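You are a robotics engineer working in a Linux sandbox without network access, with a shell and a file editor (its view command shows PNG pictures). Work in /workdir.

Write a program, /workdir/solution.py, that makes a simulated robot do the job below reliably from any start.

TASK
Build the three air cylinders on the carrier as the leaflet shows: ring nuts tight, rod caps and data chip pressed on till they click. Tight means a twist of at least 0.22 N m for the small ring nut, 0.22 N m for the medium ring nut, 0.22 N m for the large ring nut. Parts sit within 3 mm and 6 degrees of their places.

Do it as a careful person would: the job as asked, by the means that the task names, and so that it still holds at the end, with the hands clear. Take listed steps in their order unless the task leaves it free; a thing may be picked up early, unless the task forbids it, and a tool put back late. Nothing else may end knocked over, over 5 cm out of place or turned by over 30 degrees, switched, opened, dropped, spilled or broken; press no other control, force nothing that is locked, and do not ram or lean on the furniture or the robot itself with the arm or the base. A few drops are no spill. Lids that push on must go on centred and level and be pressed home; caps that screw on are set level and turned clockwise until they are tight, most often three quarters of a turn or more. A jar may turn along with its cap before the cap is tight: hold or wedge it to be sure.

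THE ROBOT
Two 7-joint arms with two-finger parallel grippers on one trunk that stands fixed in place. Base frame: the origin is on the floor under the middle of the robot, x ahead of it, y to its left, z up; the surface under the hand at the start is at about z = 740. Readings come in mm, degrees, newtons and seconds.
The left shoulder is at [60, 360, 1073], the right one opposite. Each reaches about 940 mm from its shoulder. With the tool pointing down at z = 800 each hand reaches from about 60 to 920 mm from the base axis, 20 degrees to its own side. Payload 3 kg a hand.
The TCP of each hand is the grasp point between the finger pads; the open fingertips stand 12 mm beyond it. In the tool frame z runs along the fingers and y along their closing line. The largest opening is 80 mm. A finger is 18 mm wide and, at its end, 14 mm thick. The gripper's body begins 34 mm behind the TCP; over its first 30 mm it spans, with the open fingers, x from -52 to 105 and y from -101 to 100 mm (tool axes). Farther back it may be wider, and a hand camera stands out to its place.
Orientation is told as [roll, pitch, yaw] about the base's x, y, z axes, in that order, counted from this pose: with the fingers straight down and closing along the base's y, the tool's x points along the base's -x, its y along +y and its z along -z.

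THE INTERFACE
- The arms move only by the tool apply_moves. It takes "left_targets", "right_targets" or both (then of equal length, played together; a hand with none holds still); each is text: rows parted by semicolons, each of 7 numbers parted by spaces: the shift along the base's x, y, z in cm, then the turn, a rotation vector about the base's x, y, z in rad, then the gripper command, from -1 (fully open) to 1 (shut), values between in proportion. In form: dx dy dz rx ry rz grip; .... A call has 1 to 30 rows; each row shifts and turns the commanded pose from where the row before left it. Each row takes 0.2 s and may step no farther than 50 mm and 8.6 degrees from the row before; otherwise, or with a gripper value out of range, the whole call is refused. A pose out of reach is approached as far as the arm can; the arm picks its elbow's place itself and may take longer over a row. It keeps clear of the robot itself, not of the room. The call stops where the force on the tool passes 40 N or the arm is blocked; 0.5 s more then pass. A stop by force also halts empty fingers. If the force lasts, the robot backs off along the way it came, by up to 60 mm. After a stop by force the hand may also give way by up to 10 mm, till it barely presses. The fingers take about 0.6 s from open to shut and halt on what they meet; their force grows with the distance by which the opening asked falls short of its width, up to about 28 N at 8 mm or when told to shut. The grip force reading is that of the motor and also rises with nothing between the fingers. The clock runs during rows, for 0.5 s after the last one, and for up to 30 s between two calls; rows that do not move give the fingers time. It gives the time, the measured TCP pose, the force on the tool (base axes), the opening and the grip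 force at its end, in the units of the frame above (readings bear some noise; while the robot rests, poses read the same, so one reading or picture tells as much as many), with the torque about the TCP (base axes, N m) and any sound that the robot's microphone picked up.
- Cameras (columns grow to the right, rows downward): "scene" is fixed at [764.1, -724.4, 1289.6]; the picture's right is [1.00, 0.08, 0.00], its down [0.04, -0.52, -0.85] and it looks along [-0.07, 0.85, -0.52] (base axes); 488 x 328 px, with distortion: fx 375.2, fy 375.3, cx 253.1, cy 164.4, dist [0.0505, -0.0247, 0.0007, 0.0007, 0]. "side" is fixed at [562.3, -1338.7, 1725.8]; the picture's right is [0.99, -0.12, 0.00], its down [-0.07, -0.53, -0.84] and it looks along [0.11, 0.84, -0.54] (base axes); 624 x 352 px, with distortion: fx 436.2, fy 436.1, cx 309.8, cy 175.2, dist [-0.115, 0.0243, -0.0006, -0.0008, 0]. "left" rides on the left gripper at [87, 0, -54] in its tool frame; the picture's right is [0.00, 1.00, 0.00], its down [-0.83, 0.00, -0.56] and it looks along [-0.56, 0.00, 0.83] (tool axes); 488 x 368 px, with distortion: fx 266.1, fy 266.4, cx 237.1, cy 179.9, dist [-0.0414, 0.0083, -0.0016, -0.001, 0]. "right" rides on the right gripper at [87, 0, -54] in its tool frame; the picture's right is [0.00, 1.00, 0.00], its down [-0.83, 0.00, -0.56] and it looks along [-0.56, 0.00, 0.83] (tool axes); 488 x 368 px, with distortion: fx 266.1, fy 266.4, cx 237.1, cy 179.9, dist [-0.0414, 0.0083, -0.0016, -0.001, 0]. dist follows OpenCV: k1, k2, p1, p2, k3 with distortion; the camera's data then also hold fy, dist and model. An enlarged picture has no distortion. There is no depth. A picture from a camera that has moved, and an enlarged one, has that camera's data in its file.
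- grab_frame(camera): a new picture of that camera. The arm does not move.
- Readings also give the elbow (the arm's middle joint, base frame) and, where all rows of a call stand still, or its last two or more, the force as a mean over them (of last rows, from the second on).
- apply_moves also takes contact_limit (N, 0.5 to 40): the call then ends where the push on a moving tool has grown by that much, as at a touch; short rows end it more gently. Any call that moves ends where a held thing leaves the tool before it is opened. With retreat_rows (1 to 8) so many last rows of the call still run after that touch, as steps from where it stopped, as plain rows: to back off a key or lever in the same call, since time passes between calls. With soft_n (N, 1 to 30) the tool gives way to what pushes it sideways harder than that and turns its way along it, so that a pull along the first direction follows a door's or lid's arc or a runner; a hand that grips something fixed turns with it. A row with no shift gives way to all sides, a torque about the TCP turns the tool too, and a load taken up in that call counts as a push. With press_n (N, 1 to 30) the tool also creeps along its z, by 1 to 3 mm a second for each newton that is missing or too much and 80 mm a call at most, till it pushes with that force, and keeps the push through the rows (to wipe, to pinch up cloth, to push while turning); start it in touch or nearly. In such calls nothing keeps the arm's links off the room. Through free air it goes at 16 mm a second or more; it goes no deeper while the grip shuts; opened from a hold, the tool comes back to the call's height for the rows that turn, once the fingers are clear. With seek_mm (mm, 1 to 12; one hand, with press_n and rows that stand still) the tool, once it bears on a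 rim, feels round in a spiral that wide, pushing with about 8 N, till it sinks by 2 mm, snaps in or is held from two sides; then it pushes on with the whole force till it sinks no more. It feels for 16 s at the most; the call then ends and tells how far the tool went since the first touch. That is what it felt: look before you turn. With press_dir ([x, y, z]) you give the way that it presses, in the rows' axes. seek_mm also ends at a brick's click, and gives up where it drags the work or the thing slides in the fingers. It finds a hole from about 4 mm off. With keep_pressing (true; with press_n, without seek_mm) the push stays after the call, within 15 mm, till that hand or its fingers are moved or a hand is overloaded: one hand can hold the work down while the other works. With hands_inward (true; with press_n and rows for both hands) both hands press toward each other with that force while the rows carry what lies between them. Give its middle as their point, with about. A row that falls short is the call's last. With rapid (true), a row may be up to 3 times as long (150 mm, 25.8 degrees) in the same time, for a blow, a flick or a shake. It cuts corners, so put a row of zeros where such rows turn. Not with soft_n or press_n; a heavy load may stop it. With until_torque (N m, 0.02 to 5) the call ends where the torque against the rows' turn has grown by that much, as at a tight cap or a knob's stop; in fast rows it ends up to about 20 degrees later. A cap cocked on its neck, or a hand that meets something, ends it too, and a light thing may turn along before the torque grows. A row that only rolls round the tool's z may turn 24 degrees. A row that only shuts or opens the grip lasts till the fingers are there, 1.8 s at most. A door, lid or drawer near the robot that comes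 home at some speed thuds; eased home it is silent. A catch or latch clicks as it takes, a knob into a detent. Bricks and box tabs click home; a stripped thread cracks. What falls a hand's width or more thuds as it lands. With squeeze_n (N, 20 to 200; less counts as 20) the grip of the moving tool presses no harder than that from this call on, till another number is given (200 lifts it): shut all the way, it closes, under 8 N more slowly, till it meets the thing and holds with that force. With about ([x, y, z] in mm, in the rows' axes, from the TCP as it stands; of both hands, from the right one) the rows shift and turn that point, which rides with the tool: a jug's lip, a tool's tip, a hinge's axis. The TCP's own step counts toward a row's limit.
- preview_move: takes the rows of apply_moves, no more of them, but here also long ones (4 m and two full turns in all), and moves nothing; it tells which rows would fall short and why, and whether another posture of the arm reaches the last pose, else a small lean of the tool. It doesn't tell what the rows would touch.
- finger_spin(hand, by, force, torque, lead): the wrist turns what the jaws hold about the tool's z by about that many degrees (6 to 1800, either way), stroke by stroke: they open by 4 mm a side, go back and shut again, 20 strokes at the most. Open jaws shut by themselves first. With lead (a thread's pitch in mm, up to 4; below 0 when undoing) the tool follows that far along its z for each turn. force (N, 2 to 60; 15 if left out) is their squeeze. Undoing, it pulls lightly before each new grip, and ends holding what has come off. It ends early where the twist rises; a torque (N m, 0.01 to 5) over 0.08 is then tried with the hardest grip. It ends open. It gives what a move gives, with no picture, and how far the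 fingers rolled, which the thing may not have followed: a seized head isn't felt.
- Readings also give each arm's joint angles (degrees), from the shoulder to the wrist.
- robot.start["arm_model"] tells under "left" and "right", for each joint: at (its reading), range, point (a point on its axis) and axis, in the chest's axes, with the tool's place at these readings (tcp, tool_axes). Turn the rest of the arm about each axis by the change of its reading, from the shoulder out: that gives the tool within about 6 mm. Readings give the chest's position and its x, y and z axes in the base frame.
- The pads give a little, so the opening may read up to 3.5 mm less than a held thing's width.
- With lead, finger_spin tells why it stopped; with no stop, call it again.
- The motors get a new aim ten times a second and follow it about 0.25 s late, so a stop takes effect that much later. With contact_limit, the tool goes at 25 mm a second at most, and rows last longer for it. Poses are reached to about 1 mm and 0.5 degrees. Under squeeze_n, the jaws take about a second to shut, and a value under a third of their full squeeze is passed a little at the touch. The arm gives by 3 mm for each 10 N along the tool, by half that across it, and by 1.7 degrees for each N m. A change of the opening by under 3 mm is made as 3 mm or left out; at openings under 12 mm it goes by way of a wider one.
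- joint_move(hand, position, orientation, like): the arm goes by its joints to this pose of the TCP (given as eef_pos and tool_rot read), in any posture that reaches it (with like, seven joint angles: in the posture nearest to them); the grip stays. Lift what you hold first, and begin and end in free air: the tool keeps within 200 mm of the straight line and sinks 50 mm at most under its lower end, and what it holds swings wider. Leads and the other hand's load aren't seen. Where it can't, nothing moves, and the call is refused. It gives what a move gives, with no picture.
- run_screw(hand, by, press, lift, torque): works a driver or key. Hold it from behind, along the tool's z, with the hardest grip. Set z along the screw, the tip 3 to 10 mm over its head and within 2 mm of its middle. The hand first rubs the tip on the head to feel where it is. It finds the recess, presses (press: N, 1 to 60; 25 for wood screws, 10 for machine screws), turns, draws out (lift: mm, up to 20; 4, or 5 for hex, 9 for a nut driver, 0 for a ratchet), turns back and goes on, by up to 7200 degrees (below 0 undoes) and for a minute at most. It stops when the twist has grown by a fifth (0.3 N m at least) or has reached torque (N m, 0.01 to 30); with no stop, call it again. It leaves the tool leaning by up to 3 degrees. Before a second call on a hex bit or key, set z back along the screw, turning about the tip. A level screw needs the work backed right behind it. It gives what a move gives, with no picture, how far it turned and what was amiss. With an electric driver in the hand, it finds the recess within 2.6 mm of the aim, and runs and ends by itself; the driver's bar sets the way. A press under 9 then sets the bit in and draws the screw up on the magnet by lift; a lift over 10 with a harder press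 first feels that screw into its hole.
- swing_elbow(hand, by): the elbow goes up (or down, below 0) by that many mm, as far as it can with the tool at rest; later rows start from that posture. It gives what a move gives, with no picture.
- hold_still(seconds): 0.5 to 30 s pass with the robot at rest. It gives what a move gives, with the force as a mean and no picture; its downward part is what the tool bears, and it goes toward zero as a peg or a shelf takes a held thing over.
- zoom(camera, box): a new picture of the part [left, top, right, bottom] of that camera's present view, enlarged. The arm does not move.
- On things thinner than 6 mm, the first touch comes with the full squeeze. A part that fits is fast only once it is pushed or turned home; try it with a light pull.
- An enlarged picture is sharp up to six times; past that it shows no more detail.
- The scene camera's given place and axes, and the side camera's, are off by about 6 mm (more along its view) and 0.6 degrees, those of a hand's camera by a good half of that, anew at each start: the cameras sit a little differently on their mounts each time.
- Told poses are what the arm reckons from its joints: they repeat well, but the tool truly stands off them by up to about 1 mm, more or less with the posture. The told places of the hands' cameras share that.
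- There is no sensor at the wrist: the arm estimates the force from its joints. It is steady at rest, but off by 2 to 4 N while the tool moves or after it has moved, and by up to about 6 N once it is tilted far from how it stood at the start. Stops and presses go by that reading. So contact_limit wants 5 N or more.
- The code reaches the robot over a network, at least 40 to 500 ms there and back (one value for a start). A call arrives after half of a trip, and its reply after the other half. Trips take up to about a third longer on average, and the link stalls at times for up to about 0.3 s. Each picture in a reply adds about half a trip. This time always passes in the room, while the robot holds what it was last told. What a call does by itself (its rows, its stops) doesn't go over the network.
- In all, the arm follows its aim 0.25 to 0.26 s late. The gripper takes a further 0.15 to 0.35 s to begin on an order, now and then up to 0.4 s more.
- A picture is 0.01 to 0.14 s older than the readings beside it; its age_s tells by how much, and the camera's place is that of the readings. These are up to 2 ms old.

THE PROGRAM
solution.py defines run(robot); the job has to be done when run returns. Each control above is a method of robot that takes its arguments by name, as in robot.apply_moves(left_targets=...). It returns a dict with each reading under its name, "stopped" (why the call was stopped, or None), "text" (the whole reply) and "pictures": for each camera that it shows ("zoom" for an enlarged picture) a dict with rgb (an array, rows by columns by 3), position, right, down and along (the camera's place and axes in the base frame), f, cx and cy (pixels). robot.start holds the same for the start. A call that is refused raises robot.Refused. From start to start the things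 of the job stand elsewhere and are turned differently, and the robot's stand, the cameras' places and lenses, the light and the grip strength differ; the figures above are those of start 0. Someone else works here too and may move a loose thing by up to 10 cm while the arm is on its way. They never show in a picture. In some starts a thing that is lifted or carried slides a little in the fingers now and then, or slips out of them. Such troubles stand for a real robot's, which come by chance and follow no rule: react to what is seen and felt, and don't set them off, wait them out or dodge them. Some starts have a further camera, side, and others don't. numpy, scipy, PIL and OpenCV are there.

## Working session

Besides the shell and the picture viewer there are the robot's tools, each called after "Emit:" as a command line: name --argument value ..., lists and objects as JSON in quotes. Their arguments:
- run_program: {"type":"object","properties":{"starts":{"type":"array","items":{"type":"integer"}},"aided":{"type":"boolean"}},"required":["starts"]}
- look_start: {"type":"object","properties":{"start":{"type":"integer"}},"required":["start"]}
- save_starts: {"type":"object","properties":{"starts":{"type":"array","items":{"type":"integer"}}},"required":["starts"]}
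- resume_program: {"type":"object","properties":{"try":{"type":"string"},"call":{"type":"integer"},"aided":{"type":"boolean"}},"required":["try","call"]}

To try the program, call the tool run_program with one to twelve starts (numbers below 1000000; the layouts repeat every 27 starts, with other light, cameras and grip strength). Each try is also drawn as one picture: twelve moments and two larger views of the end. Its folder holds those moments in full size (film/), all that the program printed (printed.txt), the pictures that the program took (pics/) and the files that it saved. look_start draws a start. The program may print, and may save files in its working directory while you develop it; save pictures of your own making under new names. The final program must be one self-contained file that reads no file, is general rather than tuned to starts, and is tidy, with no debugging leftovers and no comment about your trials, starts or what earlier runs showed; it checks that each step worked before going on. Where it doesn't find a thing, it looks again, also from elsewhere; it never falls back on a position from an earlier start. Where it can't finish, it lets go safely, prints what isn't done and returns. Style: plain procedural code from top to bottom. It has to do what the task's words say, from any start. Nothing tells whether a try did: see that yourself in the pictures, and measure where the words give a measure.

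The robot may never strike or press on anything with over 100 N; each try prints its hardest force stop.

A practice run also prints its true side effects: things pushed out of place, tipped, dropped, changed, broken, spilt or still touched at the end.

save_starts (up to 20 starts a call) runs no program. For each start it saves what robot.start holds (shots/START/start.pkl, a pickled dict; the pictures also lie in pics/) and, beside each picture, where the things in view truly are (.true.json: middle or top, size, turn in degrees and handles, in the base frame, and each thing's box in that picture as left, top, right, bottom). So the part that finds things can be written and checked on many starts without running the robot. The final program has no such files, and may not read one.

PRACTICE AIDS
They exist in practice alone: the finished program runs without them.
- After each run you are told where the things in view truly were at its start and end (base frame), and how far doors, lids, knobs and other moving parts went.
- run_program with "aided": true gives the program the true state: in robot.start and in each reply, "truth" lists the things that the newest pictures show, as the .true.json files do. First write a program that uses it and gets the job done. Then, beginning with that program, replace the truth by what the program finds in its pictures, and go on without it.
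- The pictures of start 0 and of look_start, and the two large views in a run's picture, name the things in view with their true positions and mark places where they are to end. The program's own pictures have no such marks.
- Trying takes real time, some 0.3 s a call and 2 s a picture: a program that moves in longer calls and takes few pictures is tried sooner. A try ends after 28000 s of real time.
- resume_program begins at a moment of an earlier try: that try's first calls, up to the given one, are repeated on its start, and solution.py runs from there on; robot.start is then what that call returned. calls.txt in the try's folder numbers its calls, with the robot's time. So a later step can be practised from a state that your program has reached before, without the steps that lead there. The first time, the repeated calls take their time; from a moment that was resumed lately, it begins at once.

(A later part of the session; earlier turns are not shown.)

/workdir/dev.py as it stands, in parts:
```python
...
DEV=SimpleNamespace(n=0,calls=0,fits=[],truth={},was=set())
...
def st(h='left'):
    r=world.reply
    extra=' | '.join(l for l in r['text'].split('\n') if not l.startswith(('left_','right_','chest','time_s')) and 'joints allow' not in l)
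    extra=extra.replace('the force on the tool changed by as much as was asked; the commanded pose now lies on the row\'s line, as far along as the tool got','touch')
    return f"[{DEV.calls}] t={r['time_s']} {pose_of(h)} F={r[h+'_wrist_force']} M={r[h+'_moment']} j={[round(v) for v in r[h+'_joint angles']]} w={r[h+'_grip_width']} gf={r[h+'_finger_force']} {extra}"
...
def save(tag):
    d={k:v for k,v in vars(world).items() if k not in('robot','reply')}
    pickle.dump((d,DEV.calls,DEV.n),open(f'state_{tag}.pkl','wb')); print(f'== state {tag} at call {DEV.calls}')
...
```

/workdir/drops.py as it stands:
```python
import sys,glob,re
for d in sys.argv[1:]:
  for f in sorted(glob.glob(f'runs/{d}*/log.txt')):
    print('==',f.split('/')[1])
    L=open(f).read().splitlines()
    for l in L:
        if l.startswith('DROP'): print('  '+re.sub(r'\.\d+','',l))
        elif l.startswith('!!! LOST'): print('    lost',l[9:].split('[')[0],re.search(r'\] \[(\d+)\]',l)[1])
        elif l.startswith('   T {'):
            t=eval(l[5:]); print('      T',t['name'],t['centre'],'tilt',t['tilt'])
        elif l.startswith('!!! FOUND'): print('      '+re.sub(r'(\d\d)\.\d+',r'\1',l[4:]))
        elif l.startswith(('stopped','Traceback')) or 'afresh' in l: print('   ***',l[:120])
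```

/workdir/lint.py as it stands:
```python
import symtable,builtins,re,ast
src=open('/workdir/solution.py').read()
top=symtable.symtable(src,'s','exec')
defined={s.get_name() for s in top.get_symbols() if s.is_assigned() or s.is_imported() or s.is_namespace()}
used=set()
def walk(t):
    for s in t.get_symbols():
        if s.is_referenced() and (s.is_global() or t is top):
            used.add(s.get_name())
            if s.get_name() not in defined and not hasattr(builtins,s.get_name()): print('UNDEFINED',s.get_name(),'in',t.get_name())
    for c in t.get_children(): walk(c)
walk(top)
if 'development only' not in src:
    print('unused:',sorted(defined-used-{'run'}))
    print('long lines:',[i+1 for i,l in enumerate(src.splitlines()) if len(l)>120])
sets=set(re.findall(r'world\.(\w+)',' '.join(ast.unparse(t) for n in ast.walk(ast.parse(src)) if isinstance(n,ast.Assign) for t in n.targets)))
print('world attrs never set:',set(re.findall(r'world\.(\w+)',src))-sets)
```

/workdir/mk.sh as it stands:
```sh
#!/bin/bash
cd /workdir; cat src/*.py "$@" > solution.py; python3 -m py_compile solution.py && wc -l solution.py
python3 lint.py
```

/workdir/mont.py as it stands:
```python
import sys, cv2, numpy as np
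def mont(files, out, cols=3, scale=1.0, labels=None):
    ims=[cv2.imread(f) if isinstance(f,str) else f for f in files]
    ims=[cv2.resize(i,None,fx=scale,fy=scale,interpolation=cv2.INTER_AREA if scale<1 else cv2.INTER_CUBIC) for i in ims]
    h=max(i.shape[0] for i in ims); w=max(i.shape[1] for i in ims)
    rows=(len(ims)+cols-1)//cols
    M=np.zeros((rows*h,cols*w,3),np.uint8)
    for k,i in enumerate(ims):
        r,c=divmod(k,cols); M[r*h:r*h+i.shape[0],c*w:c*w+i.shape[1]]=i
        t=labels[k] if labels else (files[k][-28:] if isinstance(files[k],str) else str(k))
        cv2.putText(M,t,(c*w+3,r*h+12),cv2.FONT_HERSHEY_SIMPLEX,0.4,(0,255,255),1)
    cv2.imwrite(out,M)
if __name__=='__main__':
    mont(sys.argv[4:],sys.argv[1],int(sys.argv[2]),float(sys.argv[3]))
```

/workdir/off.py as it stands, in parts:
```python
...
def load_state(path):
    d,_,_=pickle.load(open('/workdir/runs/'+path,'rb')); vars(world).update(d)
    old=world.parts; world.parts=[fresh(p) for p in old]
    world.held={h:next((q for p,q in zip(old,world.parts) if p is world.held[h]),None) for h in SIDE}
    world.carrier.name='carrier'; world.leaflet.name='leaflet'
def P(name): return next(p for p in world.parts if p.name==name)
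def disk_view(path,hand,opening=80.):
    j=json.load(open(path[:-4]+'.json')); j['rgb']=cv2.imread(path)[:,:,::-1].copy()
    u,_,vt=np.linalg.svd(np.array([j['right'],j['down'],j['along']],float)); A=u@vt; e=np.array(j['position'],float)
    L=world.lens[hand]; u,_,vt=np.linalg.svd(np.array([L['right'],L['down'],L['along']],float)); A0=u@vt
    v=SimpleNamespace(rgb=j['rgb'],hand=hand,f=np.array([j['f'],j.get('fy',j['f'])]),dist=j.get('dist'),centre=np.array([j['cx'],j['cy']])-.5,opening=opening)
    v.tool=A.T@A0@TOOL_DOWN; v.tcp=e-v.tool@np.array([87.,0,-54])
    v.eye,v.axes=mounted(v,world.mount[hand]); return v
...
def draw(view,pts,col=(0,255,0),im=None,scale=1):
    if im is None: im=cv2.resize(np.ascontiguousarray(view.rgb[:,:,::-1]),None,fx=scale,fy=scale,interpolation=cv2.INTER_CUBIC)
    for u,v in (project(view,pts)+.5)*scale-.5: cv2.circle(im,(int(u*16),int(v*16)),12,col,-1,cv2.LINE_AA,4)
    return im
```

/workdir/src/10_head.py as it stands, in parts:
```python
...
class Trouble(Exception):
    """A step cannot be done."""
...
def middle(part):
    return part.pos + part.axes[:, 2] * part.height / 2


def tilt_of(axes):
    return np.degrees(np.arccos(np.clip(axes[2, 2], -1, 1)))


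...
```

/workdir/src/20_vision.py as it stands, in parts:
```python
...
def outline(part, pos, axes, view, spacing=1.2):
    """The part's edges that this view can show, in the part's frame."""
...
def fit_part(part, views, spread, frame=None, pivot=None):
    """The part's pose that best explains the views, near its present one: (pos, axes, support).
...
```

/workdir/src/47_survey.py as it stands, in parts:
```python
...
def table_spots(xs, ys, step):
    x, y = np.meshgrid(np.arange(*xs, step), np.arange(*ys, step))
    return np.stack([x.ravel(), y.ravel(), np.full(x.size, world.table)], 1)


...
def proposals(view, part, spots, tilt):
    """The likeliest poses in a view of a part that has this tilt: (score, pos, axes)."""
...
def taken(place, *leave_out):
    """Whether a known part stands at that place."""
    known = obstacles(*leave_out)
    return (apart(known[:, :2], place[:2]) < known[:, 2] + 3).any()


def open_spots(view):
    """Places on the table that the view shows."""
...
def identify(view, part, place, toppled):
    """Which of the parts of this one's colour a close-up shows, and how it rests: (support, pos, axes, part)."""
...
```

View /tmp/m.png

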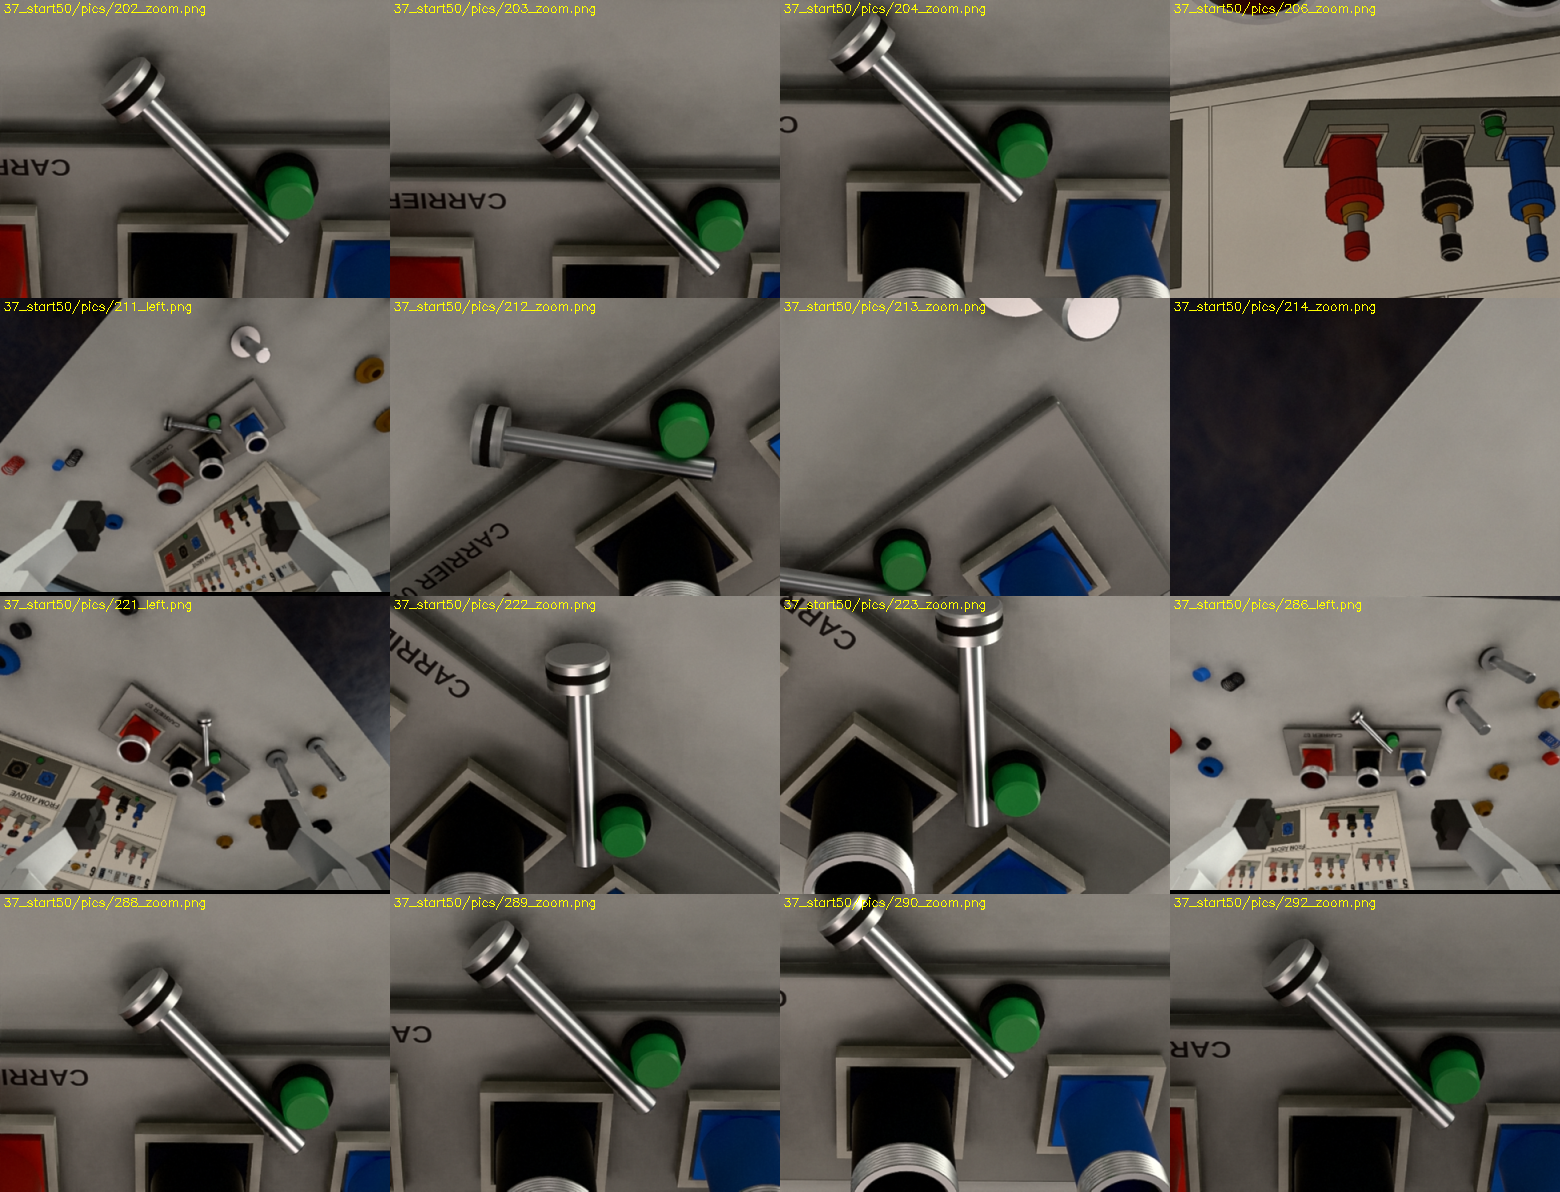

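```bash
cd /workdir && python3 drops.py 028 036 | grep -v "^      ! F" | grep -E "==|T |\*\*\*" | grep -v afresh | cut -c1-100 | awk '/==/{h=$2;next}{print h,$0}' | sort -u -k1,6 | head -70; echo; python3 drops.py 031 | grep -E "==|DROP|T .*piston|\*\*\*" | grep -E "==|piston|\*\*\*" | cut -c1-110 | uniq | head -80
```

```text
028_start15    *** stopped: neither hand can get at the large ring nut
028_start16       T large guide bush [754.0, 380.0, 751.0] tilt 0
028_start17       T medium barrel [612.0, 210.0, 771.0] tilt 0
028_start18       T large barrel [666.0, 8.0, 771.0] tilt 0
028_start18    *** stopped: neither hand can get at the medium ring nut
028_start19       T small barrel [808.0, 242.0, 771.0] tilt 107
028_start19       T small guide bush [842.0, 241.0, 760.0] tilt 107
028_start19       T small piston [834.0, 241.0, 762.0] tilt 107
028_start19       T small ring nut [837.0, 241.0, 762.0] tilt 107
028_start19       T small spring [815.0, 241.0, 766.0] tilt 107
028_start19    *** stopped: the small ring nut is nowhere to be seen
028_start20    *** stopped: neither hand can get at the medium ring nut
028_start21       T large guide bush [780.0, 305.0, 757.0] tilt 23
028_start21    *** stopped: the large guide bush is nowhere to be seen
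028_start22       T small piston [574.0, 66.0, 751.0] tilt 92
028_start23       T small ring nut [690.0, -74.0, 748.0] tilt 0
028_start23    *** stopped: neither hand can get at the large ring nut
028_start3       T medium barrel [610.0, 80.0, 771.0] tilt 0
028_start3    *** stopped: neither hand can get at the large ring nut
036_start30       T medium guide bush [711.0, 461.0, 751.0] tilt 0
036_start30       T medium ring nut [637.0, 531.0, 748.0] tilt 0
036_start30       T small barrel [837.0, 349.0, 757.0] tilt 91
036_start32       T small ring nut [696.0, -153.0, 748.0] tilt 0
036_start35       T medium barrel [593.0, -41.0, 771.0] tilt 0
036_start35       T medium spring [740.0, -32.0, 757.0] tilt 0
036_start38       T medium barrel [897.0, 122.0, 771.0] tilt 0
036_start39       T large guide bush [847.0, 467.0, 751.0] tilt 0
036_start39       T medium ring nut [616.0, 79.0, 748.0] tilt 0
036_start39       T medium ring nut [620.0, 62.0, 765.0] tilt 90
036_start39       T medium ring nut [656.0, 53.0, 748.0] tilt 180
036_start39       T small rod cap [657.0, 202.0, 748.0] tilt 0

== 031_start15
   *** stopped: FAIL small barrel the small barrel is nowhere to be seen
   *** stopped: FAIL large barrel the large barrel is nowhere to be seen
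   *** the medium rod cap does not go in; taking it afresh
   *** stopped: FAIL medium rod cap the large barrel is nowhere to be seen
== 031_start18
  DROP small piston row 15 of 23 [757 232 841 ]
      T small piston [726.0, 108.0, 761.0] tilt 95
   *** stopped: FAIL small piston the small piston is nowhere to be seen
  DROP medium piston row 9 of 24 [640 206  771 ]
      T small piston [726.0, 108.0, 761.0] tilt 95
      T medium piston [592.0, 230.0, 788.0] tilt 0
   *** stopped: FAIL medium piston the small piston is nowhere to be seen
      T small piston [726.0, 108.0, 761.0] tilt 95
== 031_start20
   *** stopped: FAIL medium barrel the medium barrel is nowhere to be seen
   *** stopped: FAIL large barrel the medium barrel is nowhere to be seen
  DROP small piston row 5 of 23 [662  69 775]
      T small piston [569.0, -25.0, 749.0] tilt 95
   *** stopped: FAIL small piston the medium barrel is nowhere to be seen
== 031_start23
   *** stopped: FAIL medium barrel neither hand can get at the medium barrel
  DROP small piston row 8 of 24 [669 114 775]
      T small piston [631.0, 63.0, 788.0] tilt 1
  DROP large piston row 0 of 20 [638 257 767]
      T large piston [652.0, 307.0, 788.0] tilt 0
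== 031_start24
  DROP medium piston row 8 of 19 [709 206 829]
      T medium piston [679.0, 236.0, 788.0] tilt 0
   *** the large ring nut sits askew in the fingers; taking it afresh
   *** the small rod cap does not go in; taking it afresh
   *** stopped: FAIL small rod cap the small rod cap could not be fitted
== 031_start25
  DROP small piston row 10 of 23 [686 177  791]
      T small piston [646.0, 138.0, 788.0] tilt 1
      T small piston [603.0, 161.0, 752.0] tilt 90
  DROP medium piston row 6 of 19 [686 226  798]
      T medium piston [650.0, 258.0, 788.0] tilt 0
== 031_start26
   *** stopped: FAIL small barrel there is no room to set the small barrel down
   *** stopped: FAIL medium barrel the medium barrel is nowhere to be seen
   *** stopped: FAIL large barrel no free way for the left hand
== 031_start3
  DROP medium piston row 2 of 18 [643  265 766]
      T medium piston [634.0, 304.0, 788.0] tilt 0
      T medium piston [666.0, 298.0, 751.0] tilt 97
  DROP large piston row 0 of 7 [752 374 765]
      T medium piston [666.0, 298.0, 751.0] tilt 97
      T large piston [727.0, 377.0, 788.0] tilt 0
   *** stopped: FAIL medium ring nut neither hand can get at the medium ring nut
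```

```bash
cd /workdir && cat > xs.py <<'E'
_find_again2=find_again
def find_again(part):
    if part.kind=='piston':
        print('!!! LOST',part.name,part.pos,st(),st('right')); save(f'lost{DEV.calls}')
        raise Trouble('practice stop')
    _find_again2(part)
def withdraw(): pass
E
./mk.sh dev.py xd.py xs.py
```

```text
1928 solution.py
world attrs never set: set()
```

Emit:
run_program --starts '[50]' --aided true

```text
start 50: the program ran to its end; ended at 1202 s after 579 calls; force stops 0; side effects: none; picture: runs/038_start50/film.png
truly, at the start (base frame, mm): small barrel middle [713.0, 330.0, 771.0], turned -92.0 degrees; small piston middle [539.0, -62.0, 788.0], turned -92.0 degrees; small spring middle [719.0, 489.0, 757.0], turned -73.0 degrees; small guide bush middle [646.0, 457.0, 751.0], turned -116.0 degrees; medium barrel middle [803.0, -57.0, 771.0], turned -120.0 degrees; medium piston middle [584.0, 336.0, 788.0], turned -77.0 degrees; medium spring middle [619.0, -45.0, 757.0], turned -62.0 degrees; medium guide bush middle [807.0, 434.0, 751.0], turned -62.0 degrees; large barrel middle [725.0, -52.0, 771.0], turned -87.0 degrees; large piston middle [652.0, 306.0, 788.0], turned -75.0 degrees; large spring middle [553.0, -156.0, 757.0], turned -73.0 degrees; large guide bush middle [923.0, 441.0, 751.0], turned -105.0 degrees; small ring nut middle [799.0, -155.0, 748.0], turned -87.0 degrees; small rod cap middle [611.0, -96.0, 748.0], turned -79.0 degrees; medium ring nut middle [715.0, 587.0, 748.0], turned -85.0 degrees; medium rod cap middle [740.0, -146.0, 748.0], turned -69.0 degrees
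truly, at the end (base frame, mm): small barrel middle [766.0, 242.0, 783.0], turned -91.0 degrees; small piston middle [766.0, 242.0, 810.0], turned -53.0 degrees; small spring middle [766.0, 244.0, 791.0], turned -86.0 degrees; small guide bush middle [766.0, 242.0, 819.0], turned -140.0 degrees; medium barrel middle [766.0, 160.0, 783.0], turned -91.0 degrees; medium piston middle [766.0, 160.0, 810.0], turned -79.0 degrees; medium spring middle [768.0, 159.0, 791.0], turned 1.0 degrees; medium guide bush middle [766.0, 160.0, 819.0], turned -71.0 degrees; large barrel middle [766.0, 68.0, 783.0], turned -91.0 degrees; large piston middle [766.0, 68.0, 810.0], turned -72.0 degrees; large spring middle [766.0, 68.0, 791.0], turned -29.0 degrees; large guide bush middle [766.0, 68.0, 819.0], turned -107.0 degrees; small ring nut middle [766.0, 242.0, 813.0], turned -66.0 degrees; small rod cap middle [766.0, 242.0, 858.0], turned -42.0 degrees; medium ring nut middle [766.0, 160.0, 813.0], turned -111.0 degrees; medium rod cap middle [766.0, 160.0, 858.0], turned -26.0 degrees
the large guide bush slipped out of the fingers; looking for it
!!! LOST large guide bush [716.44 115.5  856.18] [335] t=544.4 [715.  115.4 879.    1.5   0. ] F=[1.8, -0.4, 0.5] M=[0.05, 0.17, 0.24] j=[15, 39, 7, 91, -6, 51, 25] w=0.0
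the large rod cap slipped out of the fingers; looking for it
!!! LOST large rod cap [682.14 172.79 819.66] [555] t=1164.1 [682.1 172.7 837.    3.9  -0.2] F=[0.8, -0.2, 0.2] M=[0.05, 0.02, 0.17] j=[18, 35, -1, 104, 1, 41, 20] w=0.0 
the three cylinders are built
cpu 67
```

```bash
cd /workdir && sed -n 40,80p off.py; cat > r50.py <<'E'
exec(open('off.py').read())
load_state('038_start50/state_large_barrel.pkl')
p=P('small piston'); p.pos=None
D='/workdir/runs/037_start50/pics/'
v=disk_view(D+'201_left.png','left')
spots=open_spots(v)
ranked=[(score,tilt,pos+axes[:,2]*p.height/2,axes[:,2]) for tilt in p.tilts for score,pos,axes in proposals(v,p,spots,tilt)]
ranked.sort(key=lambda r:-r[0])
_rec=recognise
def recognise(view,part,prop,free=False):
    r=_rec(view,part,prop,free)
    if part is p: print('    rec',free,round(prop[0],2),round(tilt_of(prop[2])),'->',round(r[0],2),r[1]+r[2][:,2]*48,round(tilt_of(r[2]),1))
    return r
for (score,tilt,place,ax),z in zip(ranked,['202','203','204']):
    print(round(score,2),tilt,place,ax,taken(place))
    c=disk_view(D+z+'_zoom.png','left')
    t=time.process_time(); r=identify(c,p,place,True); print('  ',r[0],r[3].name,r[1]+r[2][:,2]*48,tilt_of(r[2]),time.process_time()-t)
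    e=outline(p,r[1],r[2],c); cv2.imwrite(f'/tmp/r{z}.png',draw(c,r[1]+e[:,:3]@r[2].T))
E
python3 r50.py; python3 mont.py /tmp/m.png 3 1.0 /tmp/r20[234].png
```

```text
0.57 94.88930265456084 [710.   165.   748.92] [ 0.74  0.67 -0.09] False
    rec False 0.36 0 -> 0.26 [704.89 184.53 787.93] 0.0
    rec False 0.62 95 -> 0.46 [709.99 165.48 748.92] 94.9
    rec True 0.67 105 -> 0.36 [703.62 159.53 748.9 ] 108.7
    rec True 0.63 90 -> 0.47 [711.91 166.1  746.71] 93.3
    rec True 0.6 75 -> 0.45 [712.87 170.65 751.24] 79.9
    rec True 0.58 150 -> 0.39 [698.52 180.15 785.11] 148.1
    rec True 0.56 125 -> 0.47 [684.88 139.23 777.28] 124.8
    rec True 0.53 45 -> 0.4 [690.49 164.17 777.83] 46.2
   0.46443514644351463 small piston [709.99 165.48 748.92] 94.88937943014568 4.148148997
0.41 94.88930265456084 [727.5  180.   748.92] [-0.7  -0.71 -0.09] False
    rec False 0.31 0 -> 0.29 [704.88 184.44 787.93] 0.0
    rec False 0.62 95 -> 0.49 [710.09 165.39 748.92] 94.9
    rec True 0.63 75 -> 0.51 [714.15 171.06 749.43] 78.6
    rec True 0.57 90 -> 0.47 [709.76 167.41 749.5 ] 91.0
    rec True 0.48 105 -> 0.38 [725.59 178.53 741.46] 104.1
    rec True 0.48 45 -> 0.41 [703.74 183.94 781.87] 44.7
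    rec True 0.47 60 -> 0.39 [706.6  175.53 768.07] 60.0
    rec True 0.46 125 -> 0.34 [714.16 168.47 760.13] 129.2
   0.4895397489539749 small piston [710.09 165.39 748.92] 94.88936161870144 3.841075611999999
0.4 94.88930265456084 [692.5  147.5  748.92] [ 0.73  0.68 -0.09] False
    rec False 0.31 0 -> 0.2 [670.58 155.25 787.93] 0.0
    rec False 0.68 95 -> 0.46 [710.07 165.57 748.92] 94.9
    rec True 0.69 105 -> 0.36 [701.89 159.83 752.7 ] 108.3
    rec True 0.67 90 -> 0.41 [715.22 167.33 740.95] 91.7
    rec True 0.57 75 -> 0.5 [715.74 171.56 746.94] 77.6
    rec True 0.56 150 -> 0.41 [694.44 165.87 775.28] 151.6
    rec True 0.55 125 -> 0.38 [688.9  153.39 769.51] 118.0
    rec True 0.55 45 -> 0.45 [693.05 164.68 773.54] 48.9
   0.4602510460251046 small piston [710.07 165.57 748.92] 94.88931757013559 3.986633658999999
```

View /tmp/m.png

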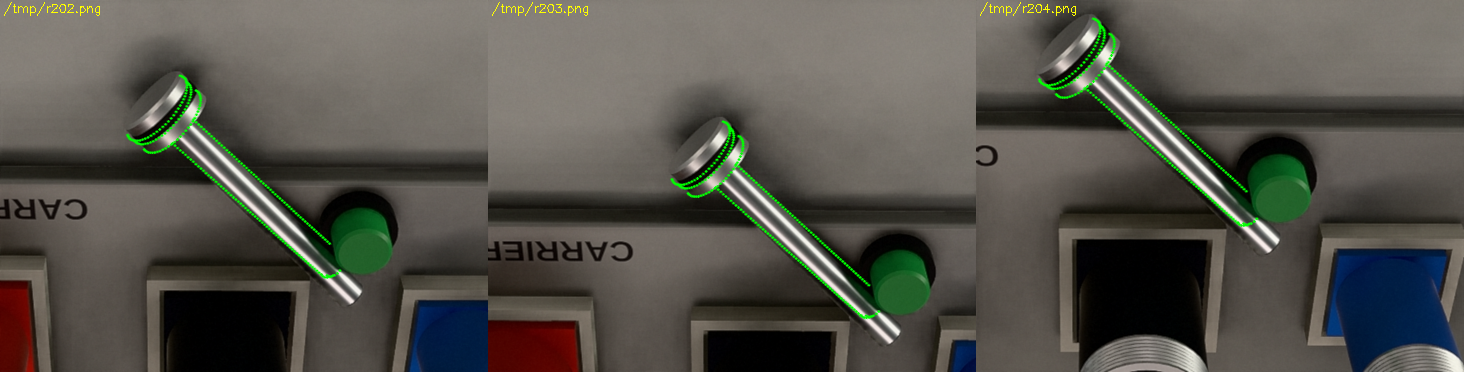

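```bash
cd /workdir && cat > r50b.py <<'E'
exec(open('off.py').read())
load_state('038_start50/state_large_barrel.pkl')
p=P('small piston'); p.pos=None
D='/workdir/runs/037_start50/pics/'
place=np.array([710,165,749.])
spots = table_spots(place[0] + np.array([-24, 25]), place[1] + np.array([-24, 25]), 1.5)
for z in ['202','212','222','288']:
    c=disk_view(D+z+'_zoom.png','left'); best=None
    for tilt in range(70,101,3):
        pr=proposals(c,p,spots[::2],tilt)[0]
        r=recognise(c,p,pr,True)
        print(z,tilt,round(pr[0],2),pr[1]+pr[2][:,2]*48,pr[2][:,2],'->',round(r[0],2),r[1]+r[2][:,2]*48,round(tilt_of(r[2]),1))
        if best is None or r[0]>best[0]: best=r
    e=outline(p,best[1],best[2],c); cv2.imwrite(f'/tmp/r{z}.png',draw(c,best[1]+e[:,:3]@best[2].T,scale=2))
E
python3 r50b.py; python3 mont.py /tmp/m.png 2 0.8 /tmp/r{202,212,222,288}.png
```

```text
202 70 0.57 [704.   174.   767.72] [0.47 0.81 0.34] -> 0.31 [703.46 173.36 769.82] 69.3
202 73 0.61 [705.5  172.5  765.54] [0.54 0.79 0.29] -> 0.48 [707.32 172.1  762.22] 74.4
202 76 0.62 [707.   171.   763.29] [0.61 0.76 0.24] -> 0.45 [712.39 170.33 752.25] 80.4
202 79 0.58 [710.   168.   760.97] [0.68 0.71 0.19] -> 0.48 [714.92 170.19 747.47] 81.2
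202 82 0.66 [708.5 169.5 758.6] [0.68 0.72 0.14] -> 0.47 [716.29 169.8  744.37] 82.9
202 85 0.63 [710.   168.   756.17] [0.73 0.68 0.09] -> 0.47 [713.26 169.9  749.91] 82.3
202 88 0.66 [708.5 166.5 753.7] [0.74 0.67 0.03] -> 0.5 [709.71 167.47 749.62] 90.9
202 91 0.63 [708.5 166.5 751.4] [ 0.74  0.67 -0.02] -> 0.49 [709.89 167.72 749.81] 90.2
202 94 0.64 [710.   165.   749.49] [ 0.74  0.67 -0.07] -> 0.47 [712.09 166.02 746.32] 93.5
202 97 0.63 [707.   165.   750.52] [ 0.74  0.67 -0.12] -> 0.37 [709.31 165.55 749.27] 95.4
202 100 0.61 [705.5  163.5  752.91] [ 0.76  0.62 -0.17] -> 0.5 [705.58 162.78 747.8 ] 103.0
212 70 0.52 [699.5  166.5  767.72] [0.6  0.72 0.34] -> 0.54 [702.43 164.5  761.37] 71.6
212 73 0.55 [707.   171.   765.54] [0.64 0.71 0.29] -> 0.56 [706.36 169.58 763.64] 70.2
212 76 0.56 [707.   171.   763.29] [0.63 0.74 0.24] -> 0.5 [707.93 168.05 758.07] 80.2
212 79 0.58 [708.5  169.5  760.97] [0.69 0.7  0.19] -> 0.51 [709.91 167.51 755.44] 83.3
212 82 0.58 [708.5 169.5 758.6] [0.7  0.7  0.14] -> 0.73 [709.75 167.6  756.96] 83.5
212 85 0.59 [710.   165.   756.17] [0.76 0.64 0.09] -> 0.5 [714.13 160.87 742.08] 90.0
212 88 0.63 [710.  165.  753.7] [0.77 0.64 0.03] -> 0.49 [714.18 160.81 741.93] 90.0
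212 91 0.66 [710.  165.  751.4] [ 0.77  0.64 -0.02] -> 0.5 [716.83 157.75 734.43] 89.7
212 94 0.62 [711.5  163.5  749.49] [ 0.77  0.64 -0.07] -> 0.49 [711.85 163.62 748.22] 90.1
212 97 0.6 [708.5  163.5  750.52] [ 0.83  0.54 -0.12] -> 0.49 [715.29 157.7  736.27] 94.3
212 100 0.59 [708.5  163.5  752.91] [ 0.78  0.6  -0.17] -> 0.49 [710.1  164.91 751.94] 92.0
222 70 0.5 [708.5  169.5  767.72] [0.63 0.7  0.34] -> 0.39 [709.38 171.42 762.49] 73.1
222 73 0.57 [710.   168.   765.54] [0.69 0.67 0.29] -> 0.45 [708.58 170.89 759.56] 78.9
222 76 0.55 [707.   171.   763.29] [0.64 0.73 0.24] -> 0.44 [707.46 170.16 760.66] 80.2
222 79 0.56 [710.   168.   760.97] [0.7  0.69 0.19] -> 0.69 [717.35 176.96 742.14] 79.1
222 82 0.61 [710.  168.  758.6] [0.71 0.69 0.14] -> 0.7 [716.94 176.52 742.94] 79.3
222 85 0.57 [707.   171.   756.17] [0.66 0.75 0.09] -> 0.47 [707.21 169.67 758.29] 84.2
222 88 0.55 [710.  168.  753.7] [0.75 0.66 0.03] -> 0.67 [715.37 175.04 739.04] 87.9
222 91 0.59 [708.5 166.5 751.4] [ 0.75  0.66 -0.02] -> 0.64 [712.65 172.32 739.2 ] 94.2
222 94 0.59 [705.5  169.5  749.49] [ 0.66  0.75 -0.07] -> 0.44 [707.59 170.01 748.03] 93.8
222 97 0.54 [708.5  163.5  750.52] [ 0.75  0.65 -0.12] -> 0.61 [709.16 168.8  740.65] 100.5
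222 100 0.67 [702.5  163.5  752.91] [ 0.7   0.7  -0.17] -> 0.57 [706.7  166.44 739.25] 102.2
288 70 0.56 [705.5  172.5  767.72] [0.47 0.81 0.34] -> 0.37 [709.2  172.19 759.81] 68.1
288 73 0.6 [705.5  172.5  765.54] [0.54 0.79 0.29] -> 0.53 [706.17 171.73 763.47] 75.8
288 76 0.6 [707.   171.   763.29] [0.6  0.76 0.24] -> 0.47 [711.78 170.14 752.78] 80.5
288 79 0.56 [710.   168.   760.97] [0.67 0.71 0.19] -> 0.49 [713.45 169.76 749.21] 82.0
288 82 0.64 [708.5 169.5 758.6] [0.67 0.73 0.14] -> 0.46 [715.47 169.71 745.14] 82.6
288 85 0.61 [708.5  166.5  756.17] [0.73 0.68 0.09] -> 0.45 [714.49 169.53 746.71] 83.2
288 88 0.64 [708.5 166.5 753.7] [0.73 0.68 0.03] -> 0.51 [710.56 168.02 748.64] 89.2
288 91 0.64 [708.5 166.5 751.4] [ 0.74  0.68 -0.02] -> 0.52 [709.77 167.87 749.83] 89.7
288 94 0.61 [710.   165.   749.49] [ 0.74  0.67 -0.07] -> 0.49 [713.48 166.22 743.44] 93.0
288 97 0.63 [707.   165.   750.52] [ 0.73  0.67 -0.12] -> 0.41 [711.66 164.24 742.89] 98.4
288 100 0.61 [705.5  163.5  752.91] [ 0.76  0.63 -0.17] -> 0.5 [706.01 162.9  746.67] 102.9
```

View /tmp/m.png

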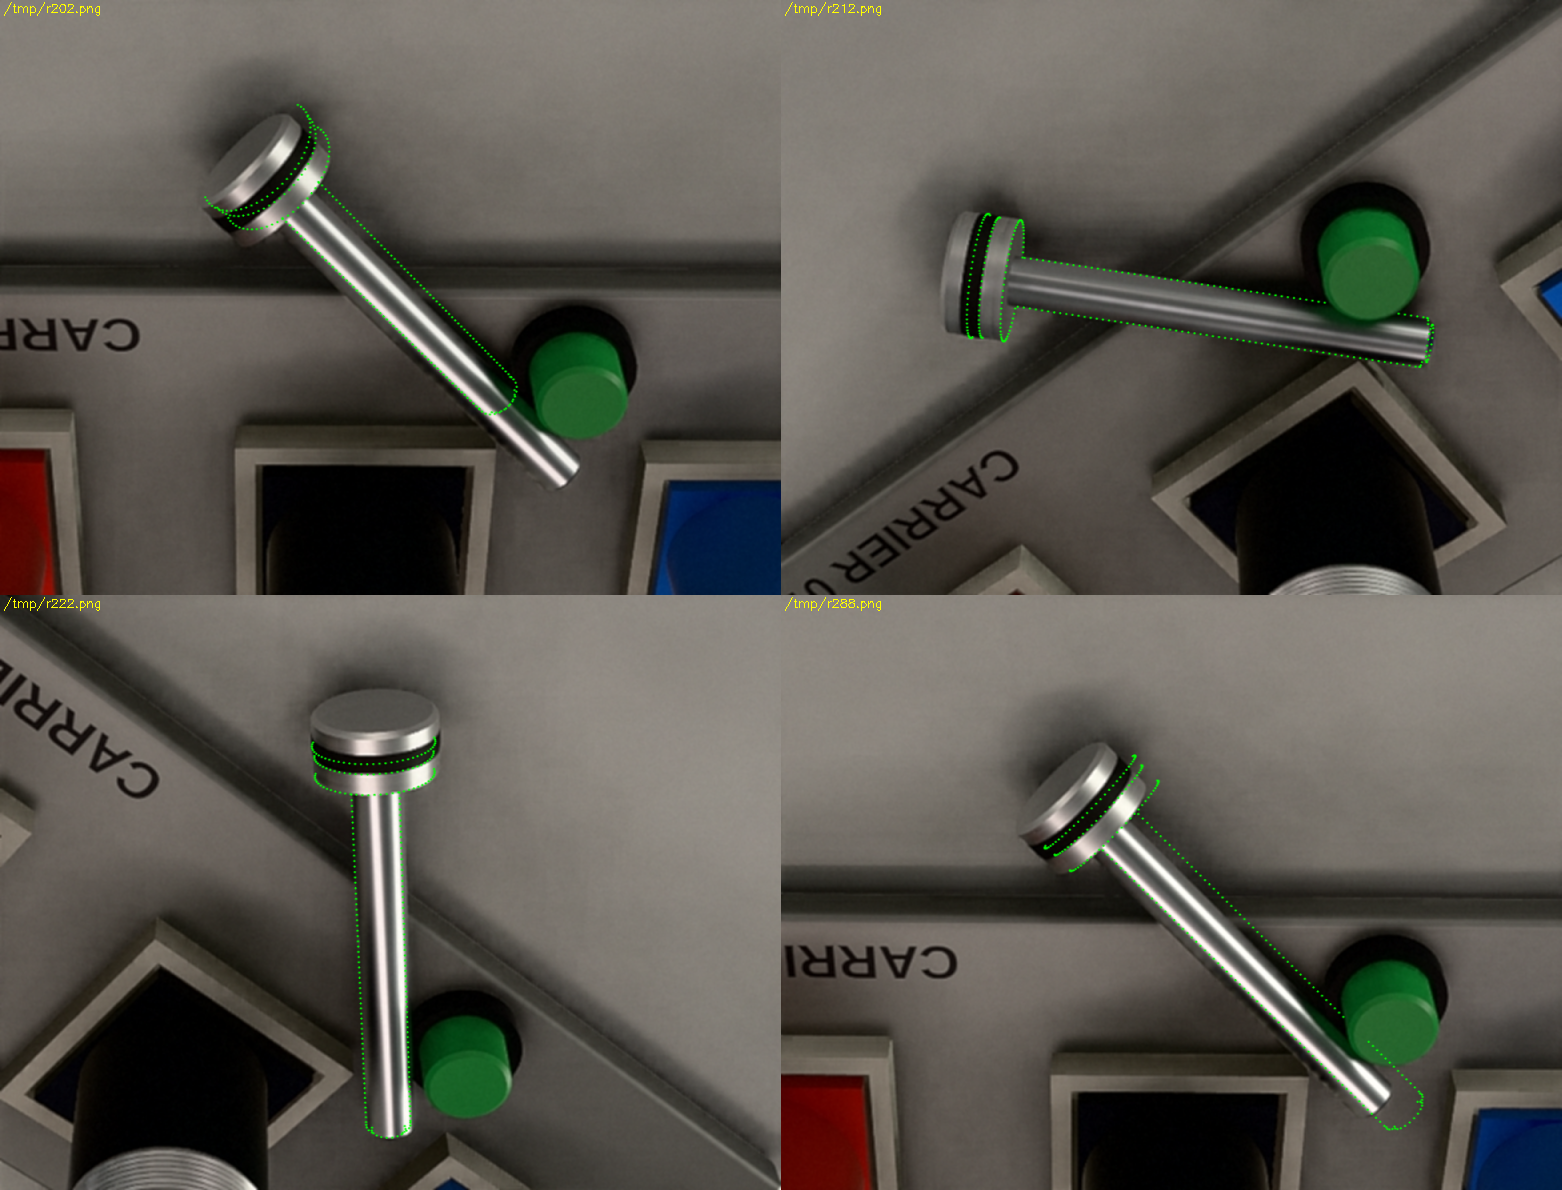

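```bash
cd /workdir && cat > r50c.py <<'E'
exec(open('off.py').read())
load_state('038_start50/state_large_barrel.pkl')
p=P('small piston'); p.pos=None
D='/workdir/runs/037_start50/pics/'
place=np.array([710,165,749.])
spots = table_spots(place[0] + np.array([-24, 25]), place[1] + np.array([-24, 25]), 1.5)
V={z:disk_view(D+z+'_zoom.png','left') for z in ['202','212','222','288']}
def run(names,tilts=(75,82,90,95,105)):
    views=[V[n] for n in names]; best=None
    for tilt in tilts:
        pr=proposals(views[0],p,spots[::2],tilt)[0]
        t=copy(p); t.pos,t.axes=pr[1:]
        t0=time.process_time()
        t.pos,t.axes,s=fit_part(t,views,(3,3,6,4,4,3),None,middle(t))
        print(names,tilt,'->',round(s,2),middle(t),t.axes[:,2],round(tilt_of(t.axes),1),round(time.process_time()-t0,1))
        if best is None or s>best[0]: best=s,t
    return best[1]
if __name__=='__main__':
  for names in (['212','202'],['222','202'],['222','212','202']): t=run(names)
  for z,c in V.items():
    s=fit_part(t,[c],(.1,.1,.1,.05,.05,.05))[2]; print(z,s)
    e=outline(p,t.pos,t.axes,c); cv2.imwrite(f'/tmp/r{z}.png',draw(c,t.pos+e[:,:3]@t.axes.T,scale=2))
E
python3 r50c.py; python3 mont.py /tmp/m.png 2 0.8 /tmp/r{202,212,222,288}.png
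```

```text
['212', '202'] 75 -> 0.57 [703.05 164.14 760.3 ] [0.67 0.72 0.2 ] 78.3 0.2
['212', '202'] 82 -> 0.75 [709.11 168.25 758.35] [0.71 0.7  0.11] 83.9 0.2
['212', '202'] 90 -> 0.59 [710.28 165.99 751.54] [0.73 0.68 0.04] 87.8 0.2
['212', '202'] 95 -> 0.51 [710.41 164.64 749.51] [ 0.76  0.65 -0.02] 91.0 0.2
['212', '202'] 105 -> 0.46 [706.58 159.93 746.45] [ 0.78  0.55 -0.28] 106.3 0.2
['222', '202'] 75 -> 0.44 [711.21 170.73 753.19] [0.69 0.71 0.16] 80.8 0.2
['222', '202'] 82 -> 0.67 [709.31 168.41 757.95] [0.71 0.7  0.11] 83.8 0.2
['222', '202'] 90 -> 0.54 [709.55 168.49 754.64] [0.71 0.7  0.05] 87.0 0.2
['222', '202'] 95 -> 0.55 [708.8  167.87 754.6 ] [0.71 0.7  0.02] 88.9 0.2
['222', '202'] 105 -> 0.45 [701.97 161.19 755.07] [ 0.7   0.69 -0.17] 99.8 0.2
['222', '212', '202'] 75 -> 0.54 [708.02 167.78 759.08] [0.69 0.71 0.14] 82.0 0.3
['222', '212', '202'] 82 -> 0.59 [709.15 168.03 757.69] [0.72 0.69 0.09] 84.9 0.3
['222', '212', '202'] 90 -> 0.7 [709.12 168.26 758.34] [0.71 0.69 0.11] 83.9 0.3
['222', '212', '202'] 95 -> 0.52 [708.89 167.66 757.07] [0.72 0.69 0.06] 86.3 0.3
['222', '212', '202'] 105 -> 0.35 [701.72 161.56 755.54] [ 0.71  0.69 -0.15] 98.4 0.3
202 0.757085020242915
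212 0.7426470588235294
222 0.5177865612648221
288 0.708
```

View /tmp/m.png

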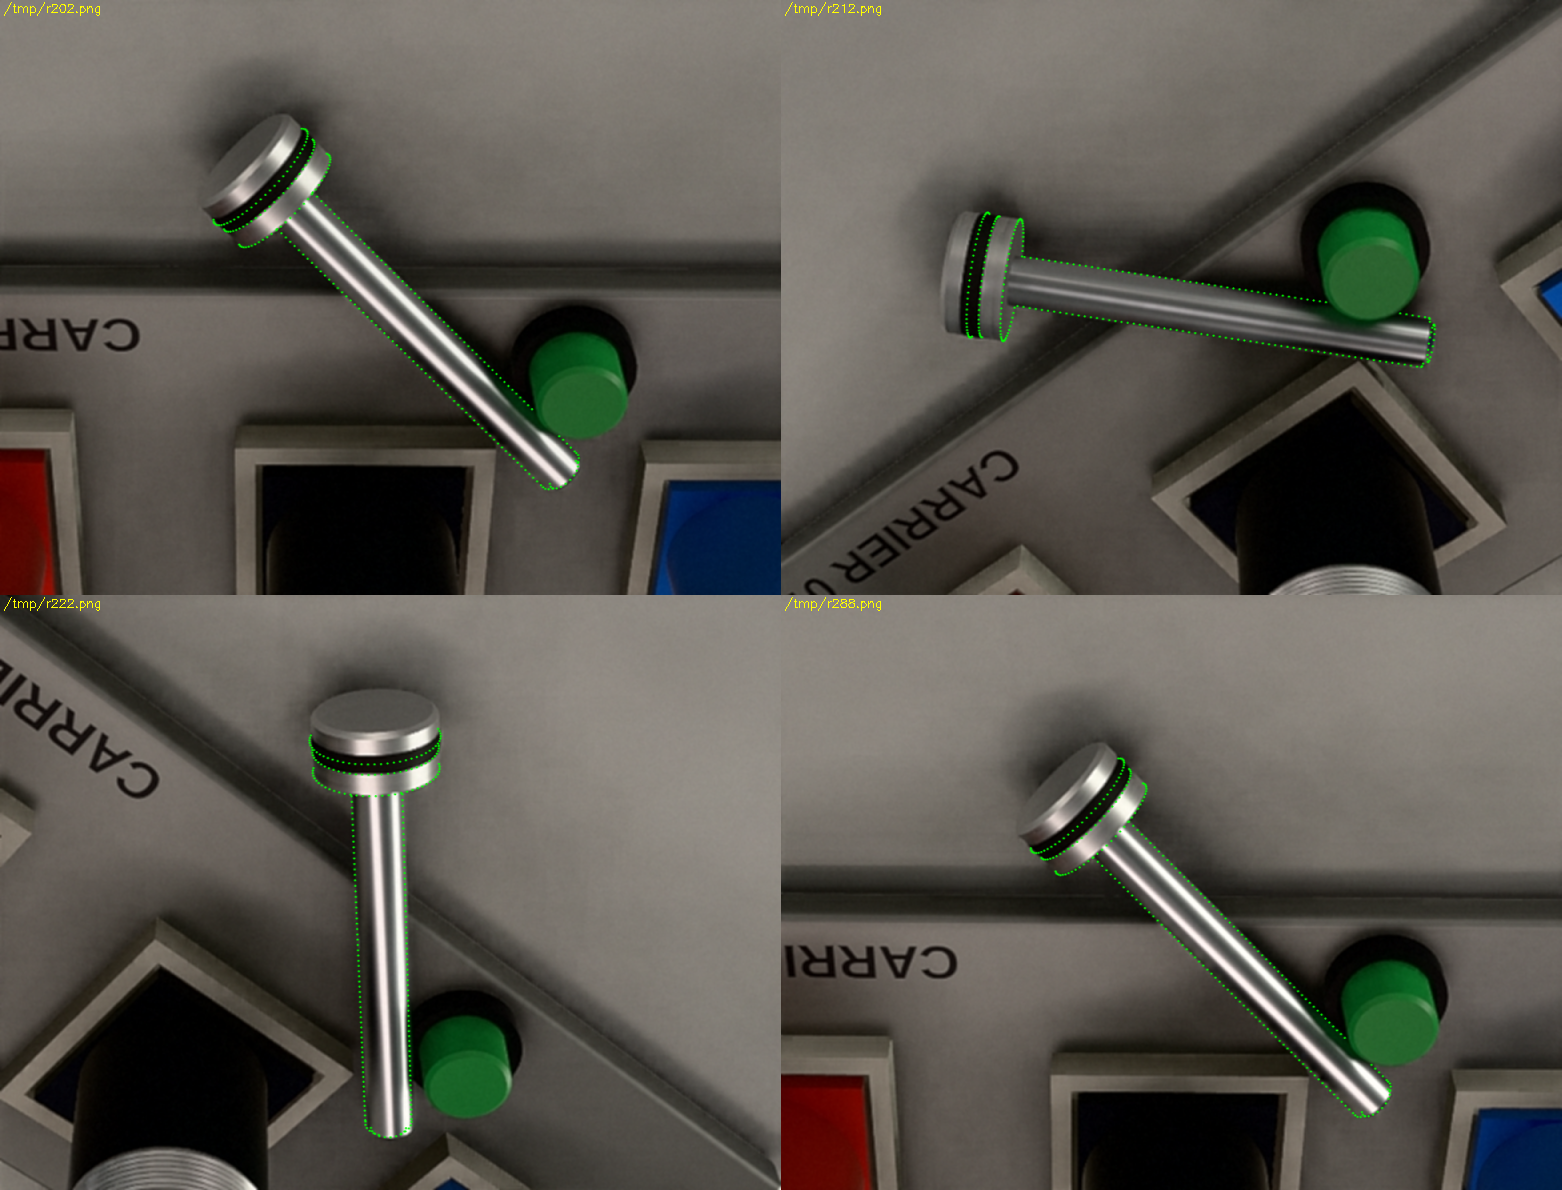

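```bash
cd /workdir && cat > r50d.py <<'E'
exec(open('r50c.py').read().split('def run')[0])
def polish(t,views,s):
    for end in (.06,1,.06,1):
        pos,axes,s2=fit_part(t,views,(.3,.3,.3,6,6,.01),t.axes,t.pos+end*t.height*t.axes[:,2])
        if s2>s: t.pos,t.axes,s=pos,axes,s2
    return s
for names in (['202'],['212'],['222'],['288'],['212','202'],['222','202'],['222','212','202']):
    views=[V[n] for n in names]; out=[]
    t0=time.process_time()
    for tilt in (60,75,90,95,105,125):
        pr=proposals(views[0],p,spots[::2],tilt)[0]
        t=copy(p); t.pos,t.axes=pr[1:]
        s0=polish(t,views,0)
        pos,axes,s1=fit_part(t,views,(2,2,4,3,3,.01),None,middle(t))
        if s1>s0: t.pos,t.axes=pos,axes
        s=polish(t,views,max(s0,s1))
        out.append(f'{tilt}:{s0:.2f},{s1:.2f},{s:.2f} e{np.linalg.norm(middle(t)-[709.1,168.3,758.3]):.1f} t{tilt_of(t.axes):.0f}')
    print(names,' | '.join(out),round(time.process_time()-t0,1))
E
python3 r50d.py
```

```text
['202'] 60:0.44,0.52,0.53 e13.3 t60 | 75:0.37,0.37,0.37 e20.0 t71 | 90:0.50,0.52,0.52 e10.7 t94 | 95:0.47,0.47,0.47 e8.2 t94 | 105:0.45,0.35,0.45 e18.4 t114 | 125:0.44,0.43,0.44 e35.1 t127 5.9
['212'] 60:0.49,0.48,0.49 e16.2 t63 | 75:0.61,0.59,0.61 e7.7 t80 | 90:0.50,0.48,0.68 e12.8 t83 | 95:0.47,0.48,0.48 e15.2 t99 | 105:0.62,0.60,0.62 e5.2 t101 | 125:0.49,0.54,0.54 e20.0 t120 5.7
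['222'] 60:0.39,0.41,0.41 e29.8 t58 | 75:0.39,0.40,0.40 e7.0 t74 | 90:0.60,0.60,0.62 e7.9 t90 | 95:0.60,0.63,0.63 e9.9 t93 | 105:0.48,0.48,0.49 e24.9 t124 | 125:0.45,0.22,0.45 e35.5 t132 5.6
['288'] 60:0.36,0.34,0.36 e19.8 t65 | 75:0.37,0.36,0.37 e8.9 t69 | 90:0.46,0.48,0.48 e9.9 t94 | 95:0.46,0.46,0.46 e7.0 t92 | 105:0.59,0.46,0.59 e15.5 t111 | 125:0.41,0.35,0.41 e26.1 t128 5.6
['212', '202'] 60:0.42,0.42,0.43 e12.0 t69 | 75:0.62,0.63,0.63 e7.7 t81 | 90:0.54,0.53,0.54 e6.2 t92 | 95:0.49,0.49,0.49 e14.6 t102 | 105:0.50,0.51,0.52 e6.2 t93 | 125:0.38,0.40,0.40 e20.7 t124 9.3
['222', '202'] 60:0.29,0.29,0.31 e26.2 t53 | 75:0.45,0.44,0.45 e6.2 t75 | 90:0.48,0.53,0.65 e0.1 t84 | 95:0.51,0.51,0.51 e6.8 t92 | 105:0.35,0.33,0.35 e17.8 t113 | 125:0.35,0.36,0.37 e34.5 t125 9.3
['222', '212', '202'] 60:0.24,0.27,0.27 e25.2 t53 | 75:0.46,0.42,0.47 e5.0 t77 | 90:0.50,0.48,0.50 e5.7 t92 | 95:0.51,0.67,0.67 e0.1 t84 | 105:0.35,0.35,0.36 e12.1 t105 | 125:0.28,0.29,0.29 e33.0 t132 12.6
```

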